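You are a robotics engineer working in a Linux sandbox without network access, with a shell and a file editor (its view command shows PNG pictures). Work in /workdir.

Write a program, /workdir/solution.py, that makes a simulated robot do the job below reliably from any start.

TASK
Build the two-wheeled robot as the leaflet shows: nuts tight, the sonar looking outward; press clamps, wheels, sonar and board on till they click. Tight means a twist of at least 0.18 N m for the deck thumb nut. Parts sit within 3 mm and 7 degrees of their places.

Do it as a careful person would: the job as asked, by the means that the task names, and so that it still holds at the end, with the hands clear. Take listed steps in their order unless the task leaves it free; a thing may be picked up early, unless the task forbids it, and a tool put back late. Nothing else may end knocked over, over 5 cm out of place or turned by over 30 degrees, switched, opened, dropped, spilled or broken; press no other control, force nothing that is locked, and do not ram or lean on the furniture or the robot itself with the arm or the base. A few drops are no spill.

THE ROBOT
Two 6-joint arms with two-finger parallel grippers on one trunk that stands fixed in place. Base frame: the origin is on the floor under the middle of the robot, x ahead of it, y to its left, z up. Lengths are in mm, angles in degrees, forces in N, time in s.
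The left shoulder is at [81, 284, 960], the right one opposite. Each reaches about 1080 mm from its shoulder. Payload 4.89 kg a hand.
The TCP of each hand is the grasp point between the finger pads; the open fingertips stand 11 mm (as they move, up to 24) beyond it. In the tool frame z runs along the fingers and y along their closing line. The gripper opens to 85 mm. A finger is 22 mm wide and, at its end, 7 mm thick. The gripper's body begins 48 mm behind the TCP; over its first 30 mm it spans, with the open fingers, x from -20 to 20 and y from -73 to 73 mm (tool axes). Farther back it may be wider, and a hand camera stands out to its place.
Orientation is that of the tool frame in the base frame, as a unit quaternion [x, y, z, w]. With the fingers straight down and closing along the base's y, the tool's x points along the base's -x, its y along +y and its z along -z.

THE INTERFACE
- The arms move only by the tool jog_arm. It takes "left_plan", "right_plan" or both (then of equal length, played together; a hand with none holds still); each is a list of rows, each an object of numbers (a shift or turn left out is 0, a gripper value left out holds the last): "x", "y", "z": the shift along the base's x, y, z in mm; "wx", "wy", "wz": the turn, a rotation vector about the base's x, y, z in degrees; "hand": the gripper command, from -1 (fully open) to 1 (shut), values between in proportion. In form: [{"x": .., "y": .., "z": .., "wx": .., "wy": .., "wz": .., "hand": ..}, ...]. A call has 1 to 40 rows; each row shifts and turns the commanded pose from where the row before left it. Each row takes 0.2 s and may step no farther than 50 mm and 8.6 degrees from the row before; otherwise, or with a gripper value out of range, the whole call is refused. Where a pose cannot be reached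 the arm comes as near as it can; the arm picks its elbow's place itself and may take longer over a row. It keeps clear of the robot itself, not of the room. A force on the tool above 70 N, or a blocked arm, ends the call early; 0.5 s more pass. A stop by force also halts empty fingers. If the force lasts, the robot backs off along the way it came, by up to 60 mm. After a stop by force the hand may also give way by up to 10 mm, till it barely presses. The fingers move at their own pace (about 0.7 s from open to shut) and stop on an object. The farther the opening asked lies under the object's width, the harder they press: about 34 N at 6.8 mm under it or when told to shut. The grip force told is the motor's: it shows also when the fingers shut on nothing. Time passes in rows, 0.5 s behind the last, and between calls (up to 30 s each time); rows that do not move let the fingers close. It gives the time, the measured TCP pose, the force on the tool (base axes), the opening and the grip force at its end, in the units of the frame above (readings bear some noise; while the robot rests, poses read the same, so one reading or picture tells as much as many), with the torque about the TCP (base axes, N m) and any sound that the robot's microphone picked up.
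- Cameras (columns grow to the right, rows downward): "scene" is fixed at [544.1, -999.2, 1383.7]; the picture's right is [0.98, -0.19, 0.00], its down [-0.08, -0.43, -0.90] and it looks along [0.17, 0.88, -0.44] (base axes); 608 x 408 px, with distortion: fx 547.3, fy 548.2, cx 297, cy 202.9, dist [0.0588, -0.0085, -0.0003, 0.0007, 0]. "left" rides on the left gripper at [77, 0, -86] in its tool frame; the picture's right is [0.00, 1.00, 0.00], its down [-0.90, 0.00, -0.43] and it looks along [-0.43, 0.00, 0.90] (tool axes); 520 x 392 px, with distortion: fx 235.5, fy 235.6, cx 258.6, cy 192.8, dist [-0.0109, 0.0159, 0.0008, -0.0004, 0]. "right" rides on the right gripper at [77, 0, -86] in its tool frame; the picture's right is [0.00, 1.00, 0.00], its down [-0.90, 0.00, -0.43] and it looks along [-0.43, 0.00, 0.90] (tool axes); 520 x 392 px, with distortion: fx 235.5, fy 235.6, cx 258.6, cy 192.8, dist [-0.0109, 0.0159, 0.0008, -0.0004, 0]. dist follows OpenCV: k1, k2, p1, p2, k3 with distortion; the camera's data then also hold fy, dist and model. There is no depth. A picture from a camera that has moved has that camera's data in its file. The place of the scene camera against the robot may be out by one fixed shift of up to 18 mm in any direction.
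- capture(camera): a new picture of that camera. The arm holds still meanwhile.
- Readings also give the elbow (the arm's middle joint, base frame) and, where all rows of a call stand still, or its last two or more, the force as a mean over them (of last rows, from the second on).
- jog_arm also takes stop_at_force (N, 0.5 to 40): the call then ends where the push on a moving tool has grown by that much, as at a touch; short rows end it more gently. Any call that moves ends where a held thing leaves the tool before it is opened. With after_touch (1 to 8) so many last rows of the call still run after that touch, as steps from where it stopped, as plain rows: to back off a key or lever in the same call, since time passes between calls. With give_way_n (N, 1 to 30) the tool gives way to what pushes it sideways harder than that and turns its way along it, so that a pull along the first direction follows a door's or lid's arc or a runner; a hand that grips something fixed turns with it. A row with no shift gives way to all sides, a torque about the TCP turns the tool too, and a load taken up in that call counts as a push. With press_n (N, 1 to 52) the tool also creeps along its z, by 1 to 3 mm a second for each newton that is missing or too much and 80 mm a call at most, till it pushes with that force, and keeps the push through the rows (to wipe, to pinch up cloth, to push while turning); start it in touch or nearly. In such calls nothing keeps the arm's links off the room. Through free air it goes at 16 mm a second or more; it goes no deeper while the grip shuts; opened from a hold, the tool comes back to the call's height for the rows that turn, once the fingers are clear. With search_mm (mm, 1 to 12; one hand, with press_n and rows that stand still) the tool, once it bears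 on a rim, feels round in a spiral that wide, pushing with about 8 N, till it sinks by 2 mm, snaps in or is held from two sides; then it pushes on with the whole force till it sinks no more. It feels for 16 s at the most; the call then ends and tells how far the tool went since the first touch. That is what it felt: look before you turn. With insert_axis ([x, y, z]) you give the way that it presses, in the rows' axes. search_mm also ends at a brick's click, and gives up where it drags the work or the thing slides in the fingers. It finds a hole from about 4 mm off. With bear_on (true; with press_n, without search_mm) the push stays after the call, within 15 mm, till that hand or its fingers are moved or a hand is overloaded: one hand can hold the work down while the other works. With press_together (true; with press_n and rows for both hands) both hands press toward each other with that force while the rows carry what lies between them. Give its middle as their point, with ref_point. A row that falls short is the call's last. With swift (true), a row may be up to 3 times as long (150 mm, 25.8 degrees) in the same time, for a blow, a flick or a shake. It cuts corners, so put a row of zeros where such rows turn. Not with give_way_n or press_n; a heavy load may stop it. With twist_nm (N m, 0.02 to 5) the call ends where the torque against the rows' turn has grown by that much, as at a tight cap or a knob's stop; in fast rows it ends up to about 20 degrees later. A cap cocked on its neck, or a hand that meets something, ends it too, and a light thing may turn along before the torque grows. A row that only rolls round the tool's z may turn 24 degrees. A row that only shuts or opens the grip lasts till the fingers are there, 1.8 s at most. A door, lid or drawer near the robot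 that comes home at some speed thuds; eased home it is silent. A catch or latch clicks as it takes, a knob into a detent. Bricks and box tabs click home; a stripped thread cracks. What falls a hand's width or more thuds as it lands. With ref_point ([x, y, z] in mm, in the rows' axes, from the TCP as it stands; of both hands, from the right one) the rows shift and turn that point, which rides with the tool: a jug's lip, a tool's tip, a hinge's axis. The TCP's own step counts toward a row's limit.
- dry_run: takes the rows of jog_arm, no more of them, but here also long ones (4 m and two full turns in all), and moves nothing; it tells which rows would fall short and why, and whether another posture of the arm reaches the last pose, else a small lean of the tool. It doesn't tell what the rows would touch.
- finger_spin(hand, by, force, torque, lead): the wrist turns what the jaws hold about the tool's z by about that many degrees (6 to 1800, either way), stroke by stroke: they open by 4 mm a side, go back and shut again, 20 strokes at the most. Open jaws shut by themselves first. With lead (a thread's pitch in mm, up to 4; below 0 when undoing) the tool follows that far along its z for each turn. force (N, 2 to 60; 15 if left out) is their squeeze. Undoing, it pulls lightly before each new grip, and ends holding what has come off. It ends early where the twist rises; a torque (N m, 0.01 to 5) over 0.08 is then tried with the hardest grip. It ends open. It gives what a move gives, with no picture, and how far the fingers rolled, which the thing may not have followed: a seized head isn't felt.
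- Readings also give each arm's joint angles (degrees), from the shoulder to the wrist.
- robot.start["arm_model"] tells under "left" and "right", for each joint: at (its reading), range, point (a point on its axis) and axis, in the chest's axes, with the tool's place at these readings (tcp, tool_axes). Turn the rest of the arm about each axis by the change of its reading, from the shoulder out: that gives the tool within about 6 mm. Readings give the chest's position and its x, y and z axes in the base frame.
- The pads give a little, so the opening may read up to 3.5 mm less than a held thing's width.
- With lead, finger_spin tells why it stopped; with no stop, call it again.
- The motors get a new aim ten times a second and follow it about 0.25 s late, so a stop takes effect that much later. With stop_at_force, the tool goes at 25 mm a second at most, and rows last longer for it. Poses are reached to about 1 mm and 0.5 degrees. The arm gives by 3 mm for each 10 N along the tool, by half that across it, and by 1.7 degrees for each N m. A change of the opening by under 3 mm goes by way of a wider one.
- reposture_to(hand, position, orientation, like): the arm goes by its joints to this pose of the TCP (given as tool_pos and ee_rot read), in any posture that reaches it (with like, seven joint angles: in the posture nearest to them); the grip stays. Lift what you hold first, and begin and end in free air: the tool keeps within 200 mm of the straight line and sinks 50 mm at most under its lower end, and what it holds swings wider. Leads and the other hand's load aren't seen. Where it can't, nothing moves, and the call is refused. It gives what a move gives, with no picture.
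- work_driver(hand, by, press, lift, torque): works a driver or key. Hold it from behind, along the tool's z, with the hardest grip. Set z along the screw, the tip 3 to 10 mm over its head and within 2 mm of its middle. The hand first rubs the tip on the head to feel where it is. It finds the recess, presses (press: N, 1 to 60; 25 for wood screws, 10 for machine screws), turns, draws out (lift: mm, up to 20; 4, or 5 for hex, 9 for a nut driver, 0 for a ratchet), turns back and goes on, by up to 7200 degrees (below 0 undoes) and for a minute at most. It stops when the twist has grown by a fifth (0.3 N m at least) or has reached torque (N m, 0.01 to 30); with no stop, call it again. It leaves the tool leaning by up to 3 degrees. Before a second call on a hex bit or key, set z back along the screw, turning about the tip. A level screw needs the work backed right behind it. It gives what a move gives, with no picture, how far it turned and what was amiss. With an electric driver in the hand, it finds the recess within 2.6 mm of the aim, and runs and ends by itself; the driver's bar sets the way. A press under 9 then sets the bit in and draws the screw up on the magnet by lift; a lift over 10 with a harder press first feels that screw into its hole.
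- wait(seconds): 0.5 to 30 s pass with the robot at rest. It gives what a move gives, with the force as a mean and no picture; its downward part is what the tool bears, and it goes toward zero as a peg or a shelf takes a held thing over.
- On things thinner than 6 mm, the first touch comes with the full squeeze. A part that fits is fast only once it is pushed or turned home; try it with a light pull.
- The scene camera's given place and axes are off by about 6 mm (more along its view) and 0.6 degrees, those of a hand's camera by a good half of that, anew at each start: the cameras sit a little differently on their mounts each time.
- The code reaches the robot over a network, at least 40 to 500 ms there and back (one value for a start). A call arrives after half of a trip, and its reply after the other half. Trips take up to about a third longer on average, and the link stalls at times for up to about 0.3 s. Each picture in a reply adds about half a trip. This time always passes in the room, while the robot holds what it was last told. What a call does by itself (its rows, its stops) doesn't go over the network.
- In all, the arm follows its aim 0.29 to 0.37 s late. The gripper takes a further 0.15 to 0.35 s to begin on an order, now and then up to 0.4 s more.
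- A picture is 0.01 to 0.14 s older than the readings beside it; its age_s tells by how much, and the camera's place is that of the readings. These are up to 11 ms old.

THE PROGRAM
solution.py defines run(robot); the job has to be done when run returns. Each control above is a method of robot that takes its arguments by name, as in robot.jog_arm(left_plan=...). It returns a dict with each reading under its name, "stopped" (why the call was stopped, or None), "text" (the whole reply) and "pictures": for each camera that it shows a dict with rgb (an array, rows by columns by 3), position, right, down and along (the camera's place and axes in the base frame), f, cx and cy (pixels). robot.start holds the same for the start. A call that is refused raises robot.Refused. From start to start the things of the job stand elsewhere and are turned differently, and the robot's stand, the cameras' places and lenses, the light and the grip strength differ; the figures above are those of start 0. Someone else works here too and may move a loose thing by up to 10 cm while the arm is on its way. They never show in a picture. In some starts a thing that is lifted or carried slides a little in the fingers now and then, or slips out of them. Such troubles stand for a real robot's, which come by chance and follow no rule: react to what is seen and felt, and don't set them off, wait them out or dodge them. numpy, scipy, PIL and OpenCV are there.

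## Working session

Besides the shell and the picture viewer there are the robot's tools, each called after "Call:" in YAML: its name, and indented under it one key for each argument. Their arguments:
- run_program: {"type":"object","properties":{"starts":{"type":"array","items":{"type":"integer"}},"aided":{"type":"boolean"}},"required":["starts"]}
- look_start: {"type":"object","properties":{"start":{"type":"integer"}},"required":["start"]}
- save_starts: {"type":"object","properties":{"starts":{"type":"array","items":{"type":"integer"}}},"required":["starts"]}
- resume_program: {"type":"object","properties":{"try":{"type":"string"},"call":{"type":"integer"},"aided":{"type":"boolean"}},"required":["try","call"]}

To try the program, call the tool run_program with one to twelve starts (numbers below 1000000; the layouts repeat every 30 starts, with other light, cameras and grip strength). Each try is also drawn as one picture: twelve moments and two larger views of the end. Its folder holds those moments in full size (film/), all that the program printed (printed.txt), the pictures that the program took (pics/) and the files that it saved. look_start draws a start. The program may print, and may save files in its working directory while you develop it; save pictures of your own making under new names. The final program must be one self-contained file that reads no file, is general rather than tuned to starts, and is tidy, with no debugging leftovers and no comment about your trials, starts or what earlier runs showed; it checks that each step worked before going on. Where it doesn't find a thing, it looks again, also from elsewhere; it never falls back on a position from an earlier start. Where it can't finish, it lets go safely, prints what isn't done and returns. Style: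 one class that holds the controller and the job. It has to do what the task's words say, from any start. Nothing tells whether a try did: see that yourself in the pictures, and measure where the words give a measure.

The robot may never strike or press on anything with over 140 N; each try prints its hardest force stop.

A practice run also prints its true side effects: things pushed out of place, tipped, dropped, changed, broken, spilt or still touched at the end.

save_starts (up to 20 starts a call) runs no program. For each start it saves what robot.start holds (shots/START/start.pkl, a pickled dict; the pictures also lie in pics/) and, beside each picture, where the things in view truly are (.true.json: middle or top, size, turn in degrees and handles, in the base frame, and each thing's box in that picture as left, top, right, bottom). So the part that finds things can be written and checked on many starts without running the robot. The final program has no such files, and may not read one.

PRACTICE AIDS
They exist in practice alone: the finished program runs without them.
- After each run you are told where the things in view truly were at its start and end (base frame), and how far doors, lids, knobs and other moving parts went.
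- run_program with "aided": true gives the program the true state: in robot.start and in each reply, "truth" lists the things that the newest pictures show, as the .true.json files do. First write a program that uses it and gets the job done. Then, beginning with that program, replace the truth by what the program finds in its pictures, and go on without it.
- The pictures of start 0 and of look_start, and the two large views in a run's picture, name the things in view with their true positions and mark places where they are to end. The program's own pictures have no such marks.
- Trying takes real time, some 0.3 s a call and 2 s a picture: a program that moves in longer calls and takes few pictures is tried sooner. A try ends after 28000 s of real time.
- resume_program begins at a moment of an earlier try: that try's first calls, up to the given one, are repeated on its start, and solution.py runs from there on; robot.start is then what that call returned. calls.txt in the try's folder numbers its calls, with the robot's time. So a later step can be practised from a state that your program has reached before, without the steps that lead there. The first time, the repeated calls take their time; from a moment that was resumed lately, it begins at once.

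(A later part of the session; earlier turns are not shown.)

```bash
cd /workdir; cat src/d_job.py
```

```text
# ---------------------------------------------------------------- the job

def step_of(name, seat, rim, caught, clicks=False, way=-EZ):
    """A part's seat on the chassis and the way in. It may first touch a rim that far before the seat,
    and it has entered once it is less than caught from it."""
    return Record(kind=KINDS[name], seat=seat, rim=rim, caught=caught, clicks=clicks, way=way, part=None, done=False)


def leaflet_steps():
    return [step_of('battery', shift(-35, 0, 22), 4, 2),
            *[step_of('motor', side @ shift(0, 32, 26), 8, 2.5) for side in HALF],
            *[step_of('clamp', side @ shift(0, 26, 26.3), 24, 4, True) for side in HALF],
            *[step_of('wheel', side @ shift(0, 58, 26.4), 10.5, 4, True, moved(side, -EY)) for side in HALF],
            step_of('sonar', shift(68.2, 0, 36), 9.5, 7.5, True),
            *[step_of('pillar', shift(x, 0, 28), 48, 3) for x in STUDS],
            step_of('deck', shift(-14, 0, 44), 16, 3),
            *[step_of('nut', shift(x, 0, 62), 5, 2.5) for x in STUDS],
            step_of('board', shift(-14, 0, 48.5), 7.5, 4.5, True)]


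RETRY_OFFSETS = [(0, 0), (0, 0), (0, 0.9), (0, -0.9), (0.9, 0), (-0.9, 0), (1, 1), (-1, -1), (1, -1), (-1, 1), (0, 2), (0, -2), (2, 0), (-2, 0)]
TRAVEL_HEIGHT = 64
DECK_TOP, NUT_WIDTH = 49, 25.6
SNUG, TIGHT, AIMED_TWISTS = 0.08, 0.18, (0.25, 0.21, 0.21, 0.21)


class Setback(Exception):
    """Something did not go as planned; the step may be tried again."""


def other_hand(hand):
    return HANDS[1 - HANDS.index(hand)]


def nearer_hand(point):
    return 'left' if point[1] > 0 else 'right'


def round_nut(nut, hand, roll=0):
    """The tool's pose with the fingers round a nut on its stud, their tips just above the deck."""
    return tool_at(hand, np.r_[nut.T[:2, 3], DECK_TOP + 3.5 + tip_length(NUT_WIDTH)], -EZ, roll)


class Builder:
    """Controls both arms and does the job."""

    def __init__(self, robot):
        self.robot, self.readings = robot, dict(robot.start)
        self.errors = np.zeros((2, 9))
        self.aims = {hand: self.tool(hand) for hand in HANDS}
        self.steps = leaflet_steps()
        self.fixtures, self.parts, self.last_views, self.dazzled = [], [], {}, set()
        self.middle = self.work_place = self.chassis = self.load = self.holder = self.dropped = None
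        self.clicked, self.attempt = False, 0

    # ------------------------------------------------------------ what is known

    def told_tool(self, hand):
        return pose(self.readings[f'{hand}_tool_pos'], Rotation.from_quat(self.readings[f'{hand}_ee_rot']).as_matrix())

    def tool(self, hand):
        return pose(self.errors[HANDS.index(hand), 6:] - TABLE_HEIGHT * EZ) @ self.told_tool(hand)

    def width(self, hand):
        return self.readings[f'{hand}_width']

    def hand_body(self, hand):
        return body(hand_model(round(self.width(hand)), True), self.tool(hand))

    def others(self, *left_out):
        return self.fixtures + [part for part in self.parts if all(part is not thing for thing in left_out)]

    def loose_parts(self):
        return [part for part in self.parts if part.seat is None and part is not self.chassis]

    def mounted_parts(self):
        return [part for part in self.parts if part.seat is not None]

    def zone(self, T=None):
        return body(MODELS['work zone'], self.chassis.T if T is None else T)

    def room_round(self, part):
        return self.zone(shift(*middle_of(part)[:2]))

    def covers_of(self, part):
        """The loose parts that lie on a part."""
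        return [other for other in self.loose_parts() if middle_of(other)[2] > middle_of(part)[2]
                and apart(part.shape, shift(z=4) @ part.T, [other], 1) <= 0]

    def set_chassis(self, T):
        self.chassis.T = T
        for part in self.mounted_parts():
            part.T = T @ part.seat

    # ------------------------------------------------------------ moving

    def call(self, control, **arguments):
        """Calls a control, takes in its readings and checks that what is carried is still held."""
        try:
            reply = getattr(self.robot, control)(**arguments)
        except self.robot.Refused as refusal:
            raise Setback(f'{control} was refused: {refusal}')
        self.readings.update(reply)
        self.clicked |= 'snap' in str(reply.get('heard'))
        if reply.get('stopped') or control == 'finger_spin':
            self.aims = {hand: self.tool(hand) if f'{hand}_plan' in arguments or arguments.get('hand') == hand else self.aims[hand] for hand in HANDS}
        if self.load:
            load = self.load
            load.part.T = self.tool(load.hand) @ load.hold
            if self.width(load.hand) < max(load.grip.width - 6, load.grip.width / 3):
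                self.load, self.dropped = None, load.part
                self.aims[load.hand] = self.tool(load.hand)
                load.part.T = shift(*load.part.T[:2, 3]) @ load.part.kind.rests[0]
                raise Setback(f'the {load.part.kind.name} slipped out of the fingers')
        return reply

    def jog(self, hand, path, stride=48.0, **options):
        """Moves a tool through poses; tells whether it was stopped on the way."""
        rows, last = [], self.aims[hand]
        for T in path:
            change = np.r_[T[:3, 3] - last[:3, 3], rotation_vector(T @ inverse(last))]
            count = int(max(np.linalg.norm(change[:3]) / stride, np.linalg.norm(change[3:]) / 8.3)) + 1
            rows += [dict(zip(('x', 'y', 'z', 'wx', 'wy', 'wz'), (change / count).tolist()))] * count
            last = T
        for i in range(0, len(rows), 38):
            if self.call('jog_arm', **{f'{hand}_plan': rows[i:i + 38] + [{}, {}]}, **options)['stopped']:
                return True
        error = inverse(last) @ self.tool(hand)
        share = 1 if np.linalg.norm(error[:3, 3]) > 8 else 0.3
        self.aims[hand] = last @ twist(share * np.r_[error[:3, 3], rotation_vector(error)])
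        return False

    def move(self, hand, *path):
        """Moves through free air and checks that the tool arrives."""
        for poses in (path, path[-1:], path[-1:]):
            if self.jog(hand, poses):
                raise Setback(f'the {hand} arm was stopped: {self.readings["stopped"]}')
            if distance(self.tool(hand), path[-1]) < 1.5:
                return
        if distance(self.tool(hand), path[-1]) > 4:
            raise Setback(f'the {hand} arm fell short')

    def feel(self, hand, goal, stride, force=3):
        """Moves slowly toward a pose, till a light touch; tells how far the tool stays short of it."""
        way = unit(goal[:3, 3] - self.aims[hand][:3, 3])
        self.jog(hand, [goal], stride, stop_at_force=force)
        return (goal[:3, 3] - self.tool(hand)[:3, 3]) @ way

    def set_opening(self, hand, width):
        if abs(self.width(hand) - width) > 1.5:
            self.call('jog_arm', **{f'{hand}_plan': [{'hand': float(np.clip(1 - width / 42.5, -1, 1))}]})

    def reshape(self, hand, width):
        """Opens or shuts the empty fingers, after rising as far as they need for it."""
        shapes = [hand_model(round(between), False) for between in np.linspace(self.width(hand), width, 4)]
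        if abs(self.width(hand) - width) > 1.5:
            for height in range(0, 150, 15):
                if all(gap(shape, shift(z=height) @ self.aims[hand], self.others(), 6) >= 6 for shape in shapes):
                    break
            if height:
                self.rise(hand, height)
            self.set_opening(hand, width)

    def route(self, hand, goal, height):
        """Poses from the tool's aim to a goal, along which the hand and its load keep above a height."""
        start = self.aims[hand]
        ends = np.array([np.r_[T[:3, 3], T[:3, 2], roll_of(hand, T)] for T in (start, goal)])
        count = int(max(distance(start, goal) / 40, (angle_between(start[:3, 2], goal[:3, 2]) + abs(ends[1, 6] - ends[0, 6])) / 8)) + 2
        poses = [tool_at(hand, mix[:3], unit(mix[3:6]), mix[6]) for mix in np.linspace(*ends, count)]
        return [shift(z=max(0, height - min(lowest(moving.shape, moving.T) for moving in self.moving(hand, T)))) @ T for T in poses]

    def moving(self, hand, T):
        """A hand and its load, if the tool were at a pose."""
        carried = [body(self.load.part.shape, T @ self.load.hold)] if self.load and self.load.hand == hand else []
        return [body(hand_model(round(self.width(hand)), True), T), *carried]

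    def is_clear(self, hand, T, margin):
        things = self.others(self.load and self.load.hand == hand and self.load.part) + [self.hand_body(other_hand(hand))]
        return arm_gap(hand, T, things) > margin and all(gap(moving.shape, moving.T, things, margin) >= margin for moving in self.moving(hand, T))

    def travel(self, hand, goal):
        """Takes a tool up, over everything, and down to a goal. The other hand makes room if it is idle."""
        other = other_hand(hand)
        if not (self.holder == other or self.load and self.load.hand == other):
            self.park(other)
        self.fly(hand, goal)

    def free_path(self, hand, goal):
        """The lowest route to a goal that is clear of everything, or None."""
        for margin, height in itertools.product((15, 4), range(TRAVEL_HEIGHT, 220, 22)):
            path = self.route(hand, goal, height)
            if all(self.is_clear(hand, T, margin) for T in path):
                return [*path, goal]

    def fly(self, hand, goal):
        path = self.free_path(hand, goal)
        if not path:
            raise Setback(f'the {hand} hand has no free way')
        self.move(hand, *path)

    def park(self, hand):
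        home = tool_at(hand, np.array([440, 400 * SIDES[hand], 200.0]), -EZ, 0)
        if distance(self.tool(hand), home) > 10:
            self.fly(hand, home)

    def rise(self, hand, height):
        self.move(hand, shift(z=height) @ self.aims[hand])

    # ------------------------------------------------------------ looking

    def look(self, hand):
        view = make_view(self.call('capture', camera=hand)['pictures'][hand], hand, self.told_tool(hand), self.width(hand))
        view.other_hand = [self.hand_body(other_hand(hand))]
        aim(view, self.errors[HANDS.index(hand)])
        self.last_views[hand] = view
        if view.glare > DAZZLED:
            self.dazzled.add(hand)
        return view

    def look_at(self, hand, point, roll, far, leans=(0, 15, 30, 45)):
        """A picture with the fingers pointing at a point from about that far; they lean outward if they must."""
        outward = unit(point * (1, 1, 0) - (60, 420 * SIDES[hand], 0))
        for further, lean, turned in itertools.product((0, 40, 90), np.radians(leans), (roll, roll / 3)):
            along = outward * np.sin(lean) - EZ * np.cos(lean)
            T = tool_at(hand, point - along * (far + further), along, turned)
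            things = self.others()
            if np.isfinite(effort(hand, T)) and gap(hand_model(85, True), T, things, 20) >= 20 and arm_gap(hand, T, things) > 20:
                self.reshape(hand, 85)
                self.travel(hand, T)
                return [self.look(hand)]
        return []

    def look_clearly(self, hand, point, roll, far):
        """The same, but with the other hand if only that one's camera is not dazzled and it can get there."""
        return self.dazzled == {hand} and self.look_at(other_hand(hand), point, roll, far) or self.look_at(hand, point, roll, far)

    def scan(self, xs, ys, roll, far):
        """Pictures from above a grid of places."""
        points = [np.array([x, y, 0.0]) for i, y in enumerate(ys) for x in xs[::(-1) ** i]]
        return [view for point in points for view in self.look_clearly(nearer_hand(point), point, roll, far)]

    def scan_bench(self, roll):
        return self.scan(self.middle[0] + np.array([-120, 30, 180]), self.middle[1] + np.array([350, 115, -115, -350]), roll, 150)

    def bench_area(self):
        return (self.middle[0] - 220, self.middle[0] + 300), both(520, self.middle[1])

    def add_parts(self, kinds, views):
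        """Adds the parts of these kinds that are still missing; tells whether all are there now."""
        for kind in kinds:
            for _ in range(kind.count - sum(part.kind is kind for part in self.parts)):
                found = search(kind, views, self.bench_area(), self.others())
                if found:
                    self.parts.append(Record(kind=kind, shape=kind.shape, T=found.T, seat=None, failures=[]))
        return all(sum(part.kind is kind for part in self.parts) == kind.count for kind in kinds)

    def set_fixtures(self, views):
        trays = find_trays(views, ((400, 1100), (-640, 600)))
        if not trays:
            raise Setback('the trays are not to be seen')
        self.middle = (trays[0].T[:3, 3] + trays[1].T[:3, 3]) / 2
        self.fixtures = [*trays, body(MODELS['next place'], pose(trays[0].T[:3, 3])), *filter(None, [find_leaflet(views, self.middle)])]

    def survey(self):
        """Finds the trays, the leaflet and all the parts, and calibrates the cameras on the chassis."""
        self.parts, self.fixtures, self.chassis = [], [], None
        views = self.scan([570, 770], [130, -130], 30 * self.attempt, 200)
        self.set_fixtures(views)
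        views += self.scan_bench(0)
        self.set_fixtures(views)
        if not (self.add_parts([KINDS['chassis']], views) or self.add_parts([KINDS['chassis']], self.scan_bench(60))):
            raise Setback('the chassis is not to be seen')
        self.chassis = self.parts[0]
        self.calibrate_cameras()
        for view in views:
            aim(view, self.errors[HANDS.index(view.hand)])
        for fixture in self.fixtures[:2]:
            fixture.T = flat_fit(fixture.shape, fixture.T, views).T
        for roll in (60, -60):
            if self.add_parts(KINDS.values(), views):
                return
            views += self.scan_bench(roll)
        self.add_parts(KINDS.values(), views)

    def calibrate_cameras(self):
        for _ in range(3):
            point = middle_of(self.chassis)
            views = [view for hand in HANDS[::-1] for roll, leans in ((-85, (0, 15, 30)), (0, (35, 20)), (85, (0, 15, 30)))
                     for view in self.look_at(hand, point, roll, 90, leans)]
            found = flat_fit(self.chassis.shape, self.chassis.T, views)
            errors = calibrate(views, self.errors, [found])
            if min(agreement(found.shape, found.T, [view]) for view in views) > BELIEVABLE:
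                self.errors, self.chassis.T = errors, found.T
                self.aims = {hand: self.tool(hand) for hand in HANDS}
                return
            self.inspect(self.chassis, nearer_hand(point))
        raise Setback('the cameras do not agree on the chassis')

    def refine(self, part, views):
        """Fits a loose part to the views; tells whether the newest of them shows it there."""
        if part is self.chassis and self.mounted_parts():
< truncated lines 304-429 >
...          views = self.inspect(part, plan.hand if plan else nearer_hand(middle_of(part)))
            others, spot = self.others(part), None
            plan = goal and plan_move(part, goal, others)
            if not plan and can_be_gripped(part, others) and part is not self.chassis:
                spots = list(itertools.islice(free_spots(part, self.middle, [*others, *reserved, self.zone(), self.zone(self.work_place)]), 12))
                spot, plan = plan_stopover(part, goal, spots, others) or plan_stopover(part, None, spots, others) or (None, None)
            if not plan and not reserved and self.make_room(part):
                continue
            if not plan:
                raise Setback(f'the {part.kind.name} cannot be gripped')
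            if self.pick(part, plan, views):
                if spot is not None:
                    self.put_down(spot)
                if spot is None or not goal:
                    return
        raise Setback(f'the {part.kind.name} could not be picked up')

    def make_room(self, part):
        """Moves away a loose neighbour that may keep the fingers from a part; tells whether there was one."""
        near = [other for other in self.loose_parts() if other is not part and apart(part.shape, part.T, [other], 45) < 45
                and can_be_gripped(other, self.others(other))]
        if near:
            neighbour = min(near, key=lambda other: (not can_be_gripped(part, self.others(part, other)), apart(part.shape, part.T, [other], 45)))
            self.fetch(neighbour, reserved=[self.room_round(part)])
        return bool(near)

    # ------------------------------------------------------------ building

    def in_the_way(self, T):
        return [part for part in self.loose_parts() if gap(part.shape, shift(z=3) @ part.T, [self.zone(T)], 1) <= 0]

    def stands_at(self, T):
        """Whether the chassis stands flat on the table, at about that pose."""
        error = inverse(T) @ self.chassis.T
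        return distance(T, self.chassis.T) < 12 and abs(heading(error)) < 10 and error[2, 3] < 2.5 and angle_between(error[:3, 2], EZ) < 2

    def choose_work_place(self):
        """A pose for the chassis between the trays, its front toward the robot, in good reach and with few parts in the way."""
        def cost(T):
            cramped = gap(MODELS['work zone'], shift(z=4) @ T, self.fixtures, 1) <= 0 or T[0, 3] - self.middle[0] > 15 or abs(heading(T)) < 160
            return (len(self.in_the_way(T)) + 0.8 * (not self.stands_at(T)) + 10 * cramped + max(0, T[0, 3] - 700) / 12
                    + max(0, 600 - T[0, 3]) / 80 + abs(T[1, 3] - self.middle[1]) / 100)
        places = [pose(self.middle + (x, y, 0)) @ turn(EZ, 180) for x in range(-115, 11, 12) for y in (-12, 0, 12)]
        return min([flattened(self.chassis.T), *places], key=cost)

    def prepare(self):
        """Puts the chassis where both hands can work on it, with no loose part close by."""
        self.work_place = self.choose_work_place()
        for part in self.in_the_way(self.work_place):
            self.fetch(part)
        if not self.stands_at(self.work_place):
            self.fetch(self.chassis, goal_at(self.work_place))
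            self.put_down(self.work_place)
            self.inspect(self.chassis, nearer_hand(self.middle))
            if not self.stands_at(self.work_place):
                raise Setback('the chassis does not stand flat in its place')

    def steady(self, hand, base, points, busy):
        """Holds the chassis down with the shut fingertips, at one of its points on a base part,
        clear of the poses that the other hand will take."""
        fingers, things, before = hand_model(0, True), self.others(), self.chassis.T
        self.reshape(hand, 0)
        stances = [T for T in pressing_poses(hand, moved(before, np.array(points, float))) if arm_gap(hand, T, things + busy) > 20
                   and gap(fingers, T, self.others(base), 3) >= 3 and gap(fingers, shift(z=7) @ T, things, 4) >= 4]
        for room, T in itertools.product((30, 18, 8), stances):
            if all(apart(fingers, near, busy, room) >= room for near in (T, backed_off(T))) and self.free_path(hand, backed_off(T)):
                break
        else:
            raise Setback('the chassis cannot be held')
        self.fly(hand, backed_off(T))
        if not self.follow_chassis([self.look(hand)]):
            raise Setback('the chassis has moved')
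        T, self.holder = self.chassis.T @ inverse(before) @ T, hand
        self.move(hand, shift(z=7) @ T)
        if abs(self.feel(hand, shift(z=-4) @ T, 2) - 4) > 3:
            raise Setback('the fingers did not find the chassis')
        self.call('jog_arm', **{f'{hand}_plan': [{}] * 8}, press_n=20, bear_on=True, insert_axis=[0, 0, -1])

    def stop_steadying(self):
        if self.holder:
            hand, self.holder = self.holder, None
            self.aims[hand] = self.tool(hand)
            self.jog(hand, [shift(z=10) @ self.aims[hand], shift(z=10) @ backed_off(self.aims[hand])], 8)
            self.aims[hand] = self.tool(hand)

    def press(self, hand, way):
        """Pushes harder step by step, till the part clicks."""
        for _ in range(14):
            if self.clicked or -way @ self.readings[f'{hand}_ft_force'] > 22:
                break
            self.jog(hand, [pose(way) @ self.aims[hand]])
        return self.clicked

    def insert(self, step):
        """Brings the carried part before its seat, lines it up by the camera and pushes it home."""
        hand, helper = self.load.hand, other_hand(self.load.hand)
        sideways = np.array([EX, np.cross(EX, step.way)])

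        def before_seat(ahead, offset=(0, 0)):
            return self.tool_for(self.chassis.T @ pose(offset @ sideways - ahead * step.way) @ step.seat)

        def line_up():
            views = [self.look(hand), self.look(helper)]
            if not self.holder:
                self.refine_hold(views)
            if not self.follow_chassis(views):
                raise Setback('the chassis has moved')

        self.travel(hand, shift(z=8) @ before_seat(step.rim + 8))
        busy = [body(hand_model(round(self.load.opening), True), T) for T in (before_seat(0), shift(z=35) @ before_seat(0), self.tool(hand))]
        self.watch(helper, busy)
        if step.kind.name == 'wheel':
            line_up()
            self.steady(helper, self.steps[0].part, [(-35, -8 * np.sign(step.seat[1, 3]), 32)], busy)
        self.clicked = False
        for tries, offset in enumerate(RETRY_OFFSETS):
            line_up()
            self.move(hand, before_seat(step.rim + 3.5, offset))
            force = (6 if self.holder else 3) + min(tries / 2, 3)
            short = self.feel(hand, before_seat(-2, offset), 1.5 + step.rim / 20, force) - 2
            if self.clicked or short < step.caught and (not step.clicks or self.press(hand, self.chassis.T[:3, :3] @ step.way)):
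                return
            self.jog(hand, [before_seat(step.rim + 3.5, offset)], 6)
        self.doubt_hold()
        raise Setback(f'the {step.kind.name} does not go in')

    def is_seated(self, part, hand):
        """Tells by the cameras whether a part lies in its seat."""
        views = [self.look(hand), self.look(other_hand(hand))]
        for roll in (-60, 60, None):
            if self.follow_chassis(views):
                others = self.others(part)
                T = fit(part.shape, part.T, views, (1, 1, 1, 2, 2, 2), others)
                error = inverse(part.T) @ T
                if (agreement(part.shape, T, views, others) > BELIEVABLE and np.linalg.norm(error[:3, 3]) < 2.2
                        and np.linalg.norm(rotation_vector(error)) < 5):
                    return True
            if roll is not None:
                views += self.look_at(hand, middle_of(part), roll, 95)
        return False

    def choose_part(self, step, target):
        """The loose part that suits a step best; the bench is searched again if none is known."""
        if not any(part.kind is step.kind for part in self.loose_parts()):
            self.add_parts([step.kind], self.scan_bench(25 * self.attempt - 50))
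        choice = [part for part in self.loose_parts() if part.kind is step.kind]
        if not choice:
            raise Setback(f'no {step.kind.name} was found')
        twins = [other for other in self.steps if other.kind is step.kind and other.part is None and other is not step]
        return min(choice, key=lambda part: distance(part.T, target) - sum(distance(part.T, self.chassis.T @ twin.seat) for twin in twins))

    def goal_of(self, step):
        """Where a step's part goes. A wheel is brought by the hand on its side, which leaves the other room to hold the chassis."""
        T = self.chassis.T @ step.seat
        if step.kind.name != 'wheel':
            return goal_at(T)
        room = body(MODELS['holder room'], self.chassis.T @ shift(y=-45 * np.sign(step.seat[1, 3])))
        return goal_at(T, [nearer_hand(T[:3, 3] - self.chassis.T[:3, 3])], [room])

    def mount(self, step):
        goal = self.goal_of(step)
        part = self.choose_part(step, goal.T)
        self.fetch(part, goal)
        hand = self.load.hand
        self.insert(step)
        self.let_go(hand, self.load.opening)
        self.stop_steadying()
        part.seat = step.seat
        self.set_chassis(self.chassis.T)
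        if not (step.clicks or self.is_seated(part, hand)):
            part.seat = None
            raise Setback(f'the {part.kind.name} does not lie in its seat')
        step.part = part

    def grip_nut(self, nut, hand, roll):
        """Looks from above where a nut is, and shuts the fingers on it."""
        self.reshape(hand, 60)
        self.travel(hand, shift(z=38) @ round_nut(nut, hand, roll))
        if not self.follow_chassis([self.look(hand)]):
            raise Setback('the chassis has moved')
        self.set_opening(hand, 38)
        self.close_on(hand, round_nut(nut, hand, roll), NUT_WIDTH)

    def spin(self, nut, hand, roll, angles, torque):
        """Spins a nut by one angle after the other; tells whether the twist rose to the torque on the way."""
        self.grip_nut(nut, hand, roll)
        for angle in angles:
            reason = self.call('finger_spin', hand=hand, by=angle, lead=1, force=25, torque=torque)['stopped'] or ''
            if reason:
                break
            self.move(hand, round_nut(nut, hand, roll))
        self.let_go(hand, 40)
        return 'torque asked' in reason

    def slow_strokes(self, nut, hand, roll, torque):
        """Turns a nut on with the hardest grip; tells whether the twist rose to the torque.
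        A weak grip slips before that, but each stroke still takes the nut a little farther."""
        self.grip_nut(nut, hand, roll)
        for stroke in range(4):
            if stroke:
                self.set_opening(hand, 38)
                self.move(hand, round_nut(nut, hand, roll))
                self.set_opening(hand, -5)
            if self.jog(hand, [self.aims[hand] @ turn(EZ, 1.5 * i) for i in range(1, 39)], twist_nm=torque):
                break
        reason = self.readings['stopped'] or ''
        self.let_go(hand, 40)
        return 'torque grew' in reason

    def nip_up(self, nut, hand):
        """Tightens a nut that is down on the deck; gives the twist that it withstood, or None.
        The pads stand along the line to the holding hand, so that the chassis cannot swing round that hand."""
        line = self.tool(self.holder)[:3, 3] - nut.T[:3, 3]
        roll = 28 + min(range(-90, 91, 10), key=lambda roll: abs(round_nut(nut, hand, roll)[:3, 1] @ line))
        for torque in AIMED_TWISTS:
            if self.slow_strokes(nut, hand, roll, torque):
                return torque
        return TIGHT if self.spin(nut, hand, roll, [60] * 3, TIGHT) else None

    def tighten(self, nut):
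        """Spins a nut down its stud and nips it up, while the other hand holds the chassis."""
        hand = sorted(HANDS, key=lambda hand: effort(hand, round_nut(nut, hand)))[self.attempt % 2]
        corners = [(x, y, 12) for x in ((-66, -60) if nut.seat[0, 3] > 0 else (48, 56)) for y in both(39)]
        strokes = [body(hand_model(40, True), round_nut(nut, hand, roll)) for roll in range(-150, 126, 25)]
        self.park(hand)
        self.steady(other_hand(hand), self.chassis, corners, strokes)
        if not self.spin(nut, hand, 0, [600] * 5, SNUG) and self.attempt < 2:
            raise Setback('the nut does not come down on the deck')
        nut.seat = shift(*nut.seat[:2, 3], DECK_TOP + 7)
        torque = self.nip_up(nut, hand)
        self.stop_steadying()
        if not self.is_seated(nut, hand) or not torque and self.attempt < 2:
            raise Setback('the nut is not tight on the deck')
        print(f'A nut withstood {torque} N m.' if torque else f'Not sure: the fingers slip on a nut before {TIGHT} N m.')

    def free_hands(self):
        """Puts what is carried back where it lay, and lets go of the chassis."""
        if self.load:
            self.put_down(self.load.origin)
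        self.stop_steadying()

    def take_stock(self):
        """Looks where a part that slipped has come to lie, and where the chassis stands."""
        dropped, self.dropped = self.dropped, None
        if dropped and dropped is not self.chassis:
            views = self.inspect(dropped, nearer_hand(middle_of(dropped)))
            dropped.T = right_way_up(dropped, views, self.others(dropped))
        if self.chassis:
            self.inspect(self.chassis, nearer_hand(middle_of(self.chassis)))

    def persist(self, action, *arguments):
        """Does something, and after a setback puts things in order and does it again."""
        for self.attempt in range(8):
            try:
                self.free_hands()
                if self.attempt:
                    self.take_stock()
                return action(*arguments)
            except Setback as setback:
                print(f'Setback: {setback}.')
        raise Setback('too many setbacks')

    def build(self):
        try:
            self.persist(self.survey)
            self.persist(self.prepare)
            for step in self.steps:
                self.persist(self.mount, step)
                if step.kind.name == 'nut':
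                    self.persist(self.tighten, step.part)
                step.done = True
        except Setback:
            print('Not done:', ', '.join(step.kind.name for step in self.steps if not step.done))
        self.withdraw()

    def withdraw(self):
        """Lets go of everything and takes both hands away from the work."""
        for _ in range(3):
            try:
                self.free_hands()
                for hand in HANDS:
                    self.park(hand)
                return
            except Setback as setback:
                print(f'Setback: {setback}.')


def run(robot):
    Builder(robot).build()
```

```bash
cd /workdir; awk '{print $1,$2,$4}' runs/042_start2016/calls.txt | sed -n '440,702p' | tr '\n' ';'; ls runs/042_start2016/pics | tail -120 | tr '\n' ' '; python -c "
from PIL import Image
fs=['08_1067s','09_1347s','10_1691s','11_1987s']
ims=[Image.open('runs/042_start2016/film/'+f+'.png') for f in fs]
w,h=ims[0].size
o=Image.new('RGB',(2*w,2*h))
for i,m in enumerate(ims):o.paste(m,((i%2)*w,(i//2)*h))
o.save('dev/f2016.png')"
```

```text
440 1019.0 jog_arm;441 1020.6 jog_arm;442 1022.2 jog_arm;443 1022.6 capture;444 1023.2 capture;445 1025.5 jog_arm;446 1029.7 jog_arm;447 1031.6 jog_arm;448 1033.2 jog_arm;449 1034.9 jog_arm;450 1035.2 capture;451 1035.8 capture;452 1038.3 jog_arm;453 1044.9 jog_arm;454 1049.2 jog_arm;455 1049.7 capture;456 1054.4 jog_arm;457 1054.8 capture;458 1057.0 jog_arm;459 1062.7 jog_arm;460 1063.0 capture;461 1065.0 jog_arm;462 1066.6 jog_arm;463 1069.4 jog_arm;464 1071.7 jog_arm;465 1073.8 jog_arm;466 1079.6 jog_arm;467 1081.2 jog_arm;468 1082.8 jog_arm;469 1090.0 jog_arm;470 1090.4 capture;471 1090.9 capture;472 1093.7 jog_arm;473 1096.9 jog_arm;474 1098.5 jog_arm;475 1100.1 jog_arm;476 1100.5 capture;477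 1101.0 capture;478 1103.3 jog_arm;479 1110.0 jog_arm;480 1114.1 jog_arm;481 1115.7 jog_arm;482 1117.3 jog_arm;483 1117.7 capture;484 1122.4 jog_arm;485 1122.7 capture;486 1124.9 jog_arm;487 1128.8 jog_arm;488 1133.3 jog_arm;489 1134.9 jog_arm;490 1136.6 jog_arm;491 1137.0 capture;492 1139.0 jog_arm;493 1141.7 jog_arm;494 1143.3 jog_arm;495 1145.4 jog_arm;496 1148.5 jog_arm;497 1153.5 jog_arm;498 1155.1 jog_arm;499 1156.8 jog_arm;500 1157.2 capture;501 1157.7 capture;502 1160.0 jog_arm;503 1162.6 jog_arm;504 1164.4 jog_arm;505 1166.2 jog_arm;506 1166.7 capture;507 1167.2 capture;508 1171.3 jog_arm;509 1173.1 jog_arm;510 1175.5 jog_arm;511 1179.2 jog_arm;512 1180.9 jog_arm;513 1182.5 jog_arm;514 1182.9 capture;515 1184.8 jog_arm;516 1186.6 jog_arm;517 1189.0 jog_arm;518 1191.6 jog_arm;519 1193.4 jog_arm;520 1197.2 jog_arm;521 1198.8 jog_arm;522 1199.2 capture;523 1201.1 jog_arm;524 1202.9 jog_arm;525 1204.5 jog_arm;526 1207.3 jog_arm;527 1209.3 jog_arm;528 1252.5 finger_spin;529 1255.5 jog_arm;530 1299.5 finger_spin;531 1302.7 jog_arm;532 1347.2 finger_spin;533 1350.4 jog_arm;534 1352.1 jog_arm;535 1390.8 finger_spin;536 1392.5 jog_arm;537 1394.3 jog_arm;538 1397.0 jog_arm;539 1397.5 capture;540 1399.4 jog_arm;541 1401.0 jog_arm;542 1403.7 jog_arm;543 1405.3 jog_arm;544 1417.2 jog_arm;545 1418.9 jog_arm;546 1421.8 jog_arm;547 1423.4 jog_arm;548 1437.6 jog_arm;549 1439.2 jog_arm;550 1442.1 jog_arm;551 1443.9 jog_arm;552 1457.0 jog_arm;553 1458.5 jog_arm;554 1461.4 jog_arm;555 1463.2 jog_arm;556 1475.1 jog_arm;557 1476.7 jog_arm;558 1478.4 jog_arm;559 1480.0 jog_arm;560 1481.9 jog_arm;561 1485.3 jog_arm;562 1485.8 capture;563 1487.7 jog_arm;564 1489.3 jog_arm;565 1492.0 jog_arm;566 1493.8 jog_arm;567 1495.5 jog_arm;568 1497.2 jog_arm;569 1498.8 jog_arm;570 1501.6 jog_arm;571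 1502.0 capture;572 1502.5 capture;573 1505.0 jog_arm;574 1509.7 jog_arm;575 1511.3 jog_arm;576 1517.6 jog_arm;577 1518.0 capture;578 1522.7 jog_arm;579 1523.2 capture;580 1525.3 jog_arm;581 1528.7 jog_arm;582 1529.1 capture;583 1531.0 jog_arm;584 1533.7 jog_arm;585 1535.8 jog_arm;586 1537.8 jog_arm;587 1541.9 jog_arm;588 1544.2 jog_arm;589 1550.0 jog_arm;590 1550.4 capture;591 1551.0 capture;592 1553.3 jog_arm;593 1555.5 jog_arm;594 1557.4 jog_arm;595 1559.0 jog_arm;596 1559.3 capture;597 1560.0 capture;598 1564.5 jog_arm;599 1566.1 jog_arm;600 1567.8 jog_arm;601 1569.8 jog_arm;602 1576.2 jog_arm;603 1577.9 jog_arm;604 1578.2 capture;605 1580.1 jog_arm;606 1582.4 jog_arm;607 1585.1 jog_arm;608 1586.8 jog_arm;609 1590.8 jog_arm;610 1591.2 capture;611 1593.0 jog_arm;612 1594.7 jog_arm;613 1596.3 jog_arm;614 1599.2 jog_arm;615 1601.1 jog_arm;616 1644.2 finger_spin;617 1647.3 jog_arm;618 1691.0 finger_spin;619 1694.0 jog_arm;620 1737.8 finger_spin;621 1740.9 jog_arm;622 1779.8 finger_spin;623 1781.4 jog_arm;624 1783.1 jog_arm;625 1785.3 jog_arm;626 1787.0 jog_arm;627 1787.5 capture;628 1789.4 jog_arm;629 1791.0 jog_arm;630 1793.6 jog_arm;631 1795.2 jog_arm;632 1808.8 jog_arm;633 1810.3 jog_arm;634 1813.2 jog_arm;635 1814.8 jog_arm;636 1829.0 jog_arm;637 1830.7 jog_arm;638 1833.6 jog_arm;639 1835.5 jog_arm;640 1848.2 jog_arm;641 1849.9 jog_arm;642 1852.8 jog_arm;643 1854.4 jog_arm;644 1867.2 jog_arm;645 1868.9 jog_arm;646 1870.6 jog_arm;647 1872.2 jog_arm;648 1875.8 jog_arm;649 1876.2 capture;650 1878.0 jog_arm;651 1879.7 jog_arm;652 1882.3 jog_arm;653 1884.0 jog_arm;654 1885.9 jog_arm;655 1887.6 jog_arm;656 1889.2 jog_arm;657 1892.1 jog_arm;658 1892.5 capture;659 1893.1 capture;660 1895.3 jog_arm;661 1899.6 jog_arm;662 1901.3 jog_arm;663 1905.9 jog_arm;664 1907.5 jog_arm;665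 1908.0 capture;666 1912.7 jog_arm;667 1913.1 capture;668 1915.2 jog_arm;669 1920.5 jog_arm;670 1920.9 capture;671 1922.8 jog_arm;672 1925.7 jog_arm;673 1927.5 jog_arm;674 1929.7 jog_arm;675 1935.0 jog_arm;676 1937.3 jog_arm;677 1942.6 jog_arm;678 1944.2 jog_arm;679 1945.9 jog_arm;680 1946.3 capture;681 1946.9 capture;682 1949.4 jog_arm;683 1951.2 jog_arm;684 1952.9 jog_arm;685 1953.3 capture;686 1953.9 capture;687 1956.5 jog_arm;688 1958.6 jog_arm;689 1960.2 jog_arm;690 1960.6 capture;691 1961.2 capture;692 1963.8 jog_arm;693 1966.0 jog_arm;694 1967.7 jog_arm;695 1969.3 jog_arm;696 1971.0 jog_arm;697 1972.7 jog_arm;698 1974.4 jog_arm;699 1976.0 jog_arm;700 1980.9 jog_arm;701 1982.5 jog_arm;702 1986.6 jog_arm;416_right.json 416_right.png 419_right.json 419_right.png 428_right.json 428_right.png 429_left.json 429_left.png 449_right.json 449_right.png 453_right.json 453_right.png 456_right.json 456_right.png 468_right.json 468_right.png 469_left.json 469_left.png 476_right.json 476_right.png 477_left.json 477_left.png 481_left.json 481_left.png 483_left.json 483_left.png 486_left.json 486_left.png 497_left.json 497_left.png 498_right.json 498_right.png 504_left.json 504_left.png 505_right.json 505_right.png 509_left.json 509_left.png 511_left.json 511_left.png 514_left.json 514_left.png 525_left.json 525_left.png 526_right.json 526_right.png 531_left.json 531_left.png 532_right.json 532_right.png 538_left.json 538_left.png 540_left.json 540_left.png 547_right.json 547_right.png 556_right.json 556_right.png 557_left.json 557_left.png 562_right.json 562_right.png 563_left.json 563_left.png 570_left.json 570_left.png 579_right.json 579_right.png 598_right.json 598_right.png 622_right.json 622_right.png 632_right.json 632_right.png 633_left.json 633_left.png 638_right.json 638_right.png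 640_right.json 640_right.png 643_right.json 643_right.png 651_right.json 651_right.png 652_left.json 652_left.png 657_right.json 657_right.png 658_left.json 658_left.png 666_left.json 666_left.png 672_right.json 672_right.png 691_right.json 691_right.png 714_right.json 714_right.png 723_right.json 723_right.png 724_left.json 724_left.png 730_right.json 730_right.png 732_right.json 732_right.png 735_right.json 735_right.png 745_right.json 745_right.png 746_left.json 746_left.png 750_right.json 750_right.png 751_left.json 751_left.png 755_right.json 755_right.png 756_left.json 756_left.png 
```

View /workdir/dev/f2016.png

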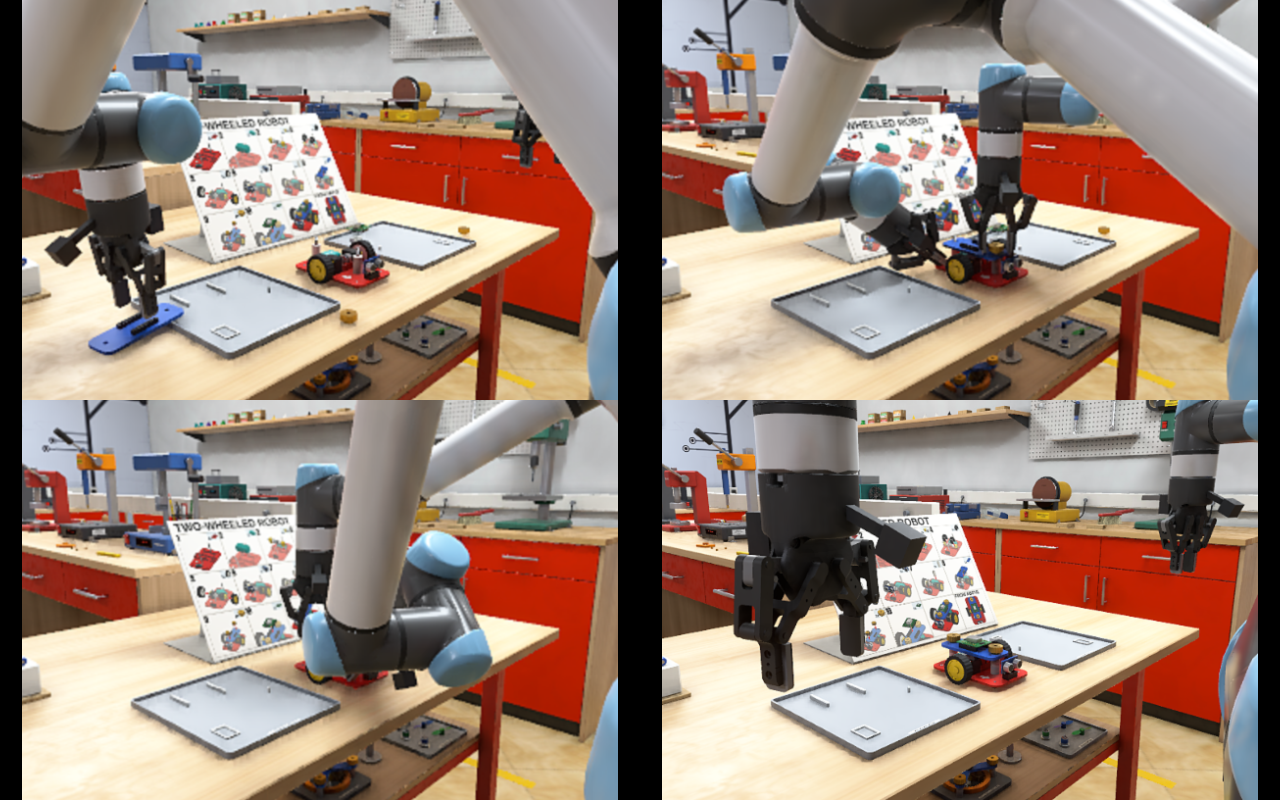

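Call:
look_start:
  start: 2016

```text
t: 0.0
left_tool_pos: [530.3, 181.7, 1076.7]
left_ee_rot: [0.0, 1.0, 0.0, 0.0]
left_ft_force: [0.6, -0.7, 0.6]
left_wrist_torque: [-0.04, -0.05, -0.01]
left_width: 85.2
left_finger_force: 0.1
left_joint angles: [12.2, 3.2, 0.0, 96.5, 99.7, 90.0, 12.2]
left_elbow: [83.1, 409.7, 1380.9]
right_tool_pos: [590.6, -256.6, 1073.5]
right_ee_rot: [0.0, 1.0, 0.0, 0.0]
right_ft_force: [0.3, -0.3, -0.1]
right_wrist_torque: [0.01, 0.0, 0.02]
right_width: 85.4
right_finger_force: 0.1
right_joint angles: [3.2, 7.1, 0.0, 92.7, 99.7, 90.0, 3.2]
right_elbow: [111.0, -408.9, 1382.0]
chest position: [0.0, -0.0, 960.0]
chest axes: [[1.0, 0.0, 0.0], [0.0, 1.0, 0.0], [0.0, 0.0, 1.0]]
pictures: runs/043_start2016/pics/000_scene.png, runs/043_start2016/pics/000_right.png, runs/043_start2016/pics/000_left.png
```

```bash
cd /workdir; grep -il "chart" -r shots runs/*/*.txt start0 2>/dev/null | head; ls runs/042_start2016/pics | head -60 | tr '\n' ' '; python -c "
from PIL import Image
fs=['00_0s','01_51s','02_104s','03_172s','04_302s','11_1987s']
ims=[Image.open('runs/042_start2016/film/'+f+'.png') for f in fs]
w,h=ims[0].size
o=Image.new('RGB',(2*w,3*h))
for i,m in enumerate(ims):o.paste(m,((i%2)*w,(i//2)*h))
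o.save('dev/f2016b.png')"; awk '{print $1,$2,$4}' runs/042_start2016/calls.txt | sed -n '1,140p' | tr '\n' ';'
```

```text
000_left.json 000_left.png 000_right.json 000_right.png 000_scene.json 000_scene.png 004_left.json 004_left.png 006_left.json 006_left.png 012_right.json 012_right.png 016_right.json 016_right.png 024_left.json 024_left.png 026_left.json 026_left.png 030_left.json 030_left.png 035_left.json 035_left.png 039_left.json 039_left.png 043_left.json 043_left.png 048_right.json 048_right.png 050_right.json 050_right.png 054_right.json 054_right.png 058_right.json 058_right.png 062_right.json 062_right.png 065_right.json 065_right.png 072_left.json 072_left.png 074_left.json 074_left.png 078_left.json 078_left.png 082_left.json 082_left.png 090_right.json 090_right.png 094_right.json 094_right.png 099_left.json 099_left.png 104_left.json 104_left.png 106_left.json 106_left.png 108_left.json 108_left.png 111_left.json 111_left.png 1 3.1 jog_arm;2 5.9 jog_arm;3 6.3 capture;4 9.6 jog_arm;5 10.1 capture;6 14.3 jog_arm;7 15.9 jog_arm;8 20.0 jog_arm;9 20.4 capture;10 23.5 jog_arm;11 25.3 jog_arm;12 25.7 capture;13 31.2 jog_arm;14 32.9 jog_arm;15 35.8 jog_arm;16 37.4 jog_arm;17 39.1 jog_arm;18 39.5 capture;19 42.1 jog_arm;20 42.6 capture;21 45.3 jog_arm;22 47.0 jog_arm;23 47.5 capture;24 50.7 jog_arm;25 52.3 jog_arm;26 54.0 jog_arm;27 54.4 capture;28 57.0 jog_arm;29 58.7 jog_arm;30 59.1 capture;31 62.0 jog_arm;32 63.7 jog_arm;33 64.1 capture;34 68.1 jog_arm;35 71.4 jog_arm;36 73.1 jog_arm;37 73.5 capture;38 76.3 jog_arm;39 76.7 capture;40 79.5 jog_arm;41 81.2 jog_arm;42 81.6 capture;43 84.9 jog_arm;44 86.5 jog_arm;45 86.9 capture;46 89.8 jog_arm;47 91.4 jog_arm;48 91.9 capture;49 94.7 jog_arm;50 96.4 jog_arm;51 96.8 capture;52 104.2 jog_arm;53 108.6 jog_arm;54 110.2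 jog_arm;55 110.7 capture;56 113.5 jog_arm;57 113.8 capture;58 117.0 jog_arm;59 122.2 jog_arm;60 122.7 capture;61 125.7 jog_arm;62 127.3 jog_arm;63 127.8 capture;64 132.1 jog_arm;65 133.8 jog_arm;66 135.5 jog_arm;67 139.5 jog_arm;68 141.2 jog_arm;69 141.7 capture;70 144.7 jog_arm;71 146.3 jog_arm;72 147.9 jog_arm;73 148.4 capture;74 154.0 jog_arm;75 155.6 jog_arm;76 158.5 jog_arm;77 158.9 capture;78 161.5 jog_arm;79 163.1 jog_arm;80 164.7 jog_arm;81 165.1 capture;82 167.8 jog_arm;83 168.2 capture;84 171.4 jog_arm;85 171.9 capture;86 174.6 jog_arm;87 175.0 capture;88 177.8 jog_arm;89 179.4 jog_arm;90 179.8 capture;91 183.9 jog_arm;92 187.2 jog_arm;93 188.8 jog_arm;94 189.2 capture;95 192.1 jog_arm;96 192.4 capture;97 195.3 jog_arm;98 197.0 jog_arm;99 197.3 capture;100 200.7 jog_arm;101 201.0 capture;102 203.8 jog_arm;103 204.3 capture;104 207.1 jog_arm;105 208.7 jog_arm;106 210.4 jog_arm;107 210.7 capture;108 226.6 jog_arm;109 227.0 capture;110 232.1 jog_arm;111 232.6 capture;112 237.6 jog_arm;113 238.0 capture;114 244.4 jog_arm;115 246.0 jog_arm;116 252.8 jog_arm;117 253.2 capture;118 258.2 jog_arm;119 259.8 jog_arm;120 261.4 jog_arm;121 262.0 capture;122 267.4 jog_arm;123 268.0 capture;124 287.1 jog_arm;125 288.8 jog_arm;126 290.4 jog_arm;127 294.3 jog_arm;128 294.7 capture;129 299.4 jog_arm;130 299.7 capture;131 302.4 jog_arm;132 308.3 jog_arm;133 310.0 jog_arm;134 311.6 jog_arm;135 312.0 capture;136 314.1 jog_arm;137 316.9 jog_arm;138 318.8 jog_arm;139 320.9 jog_arm;140 327.9 jog_arm;
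```

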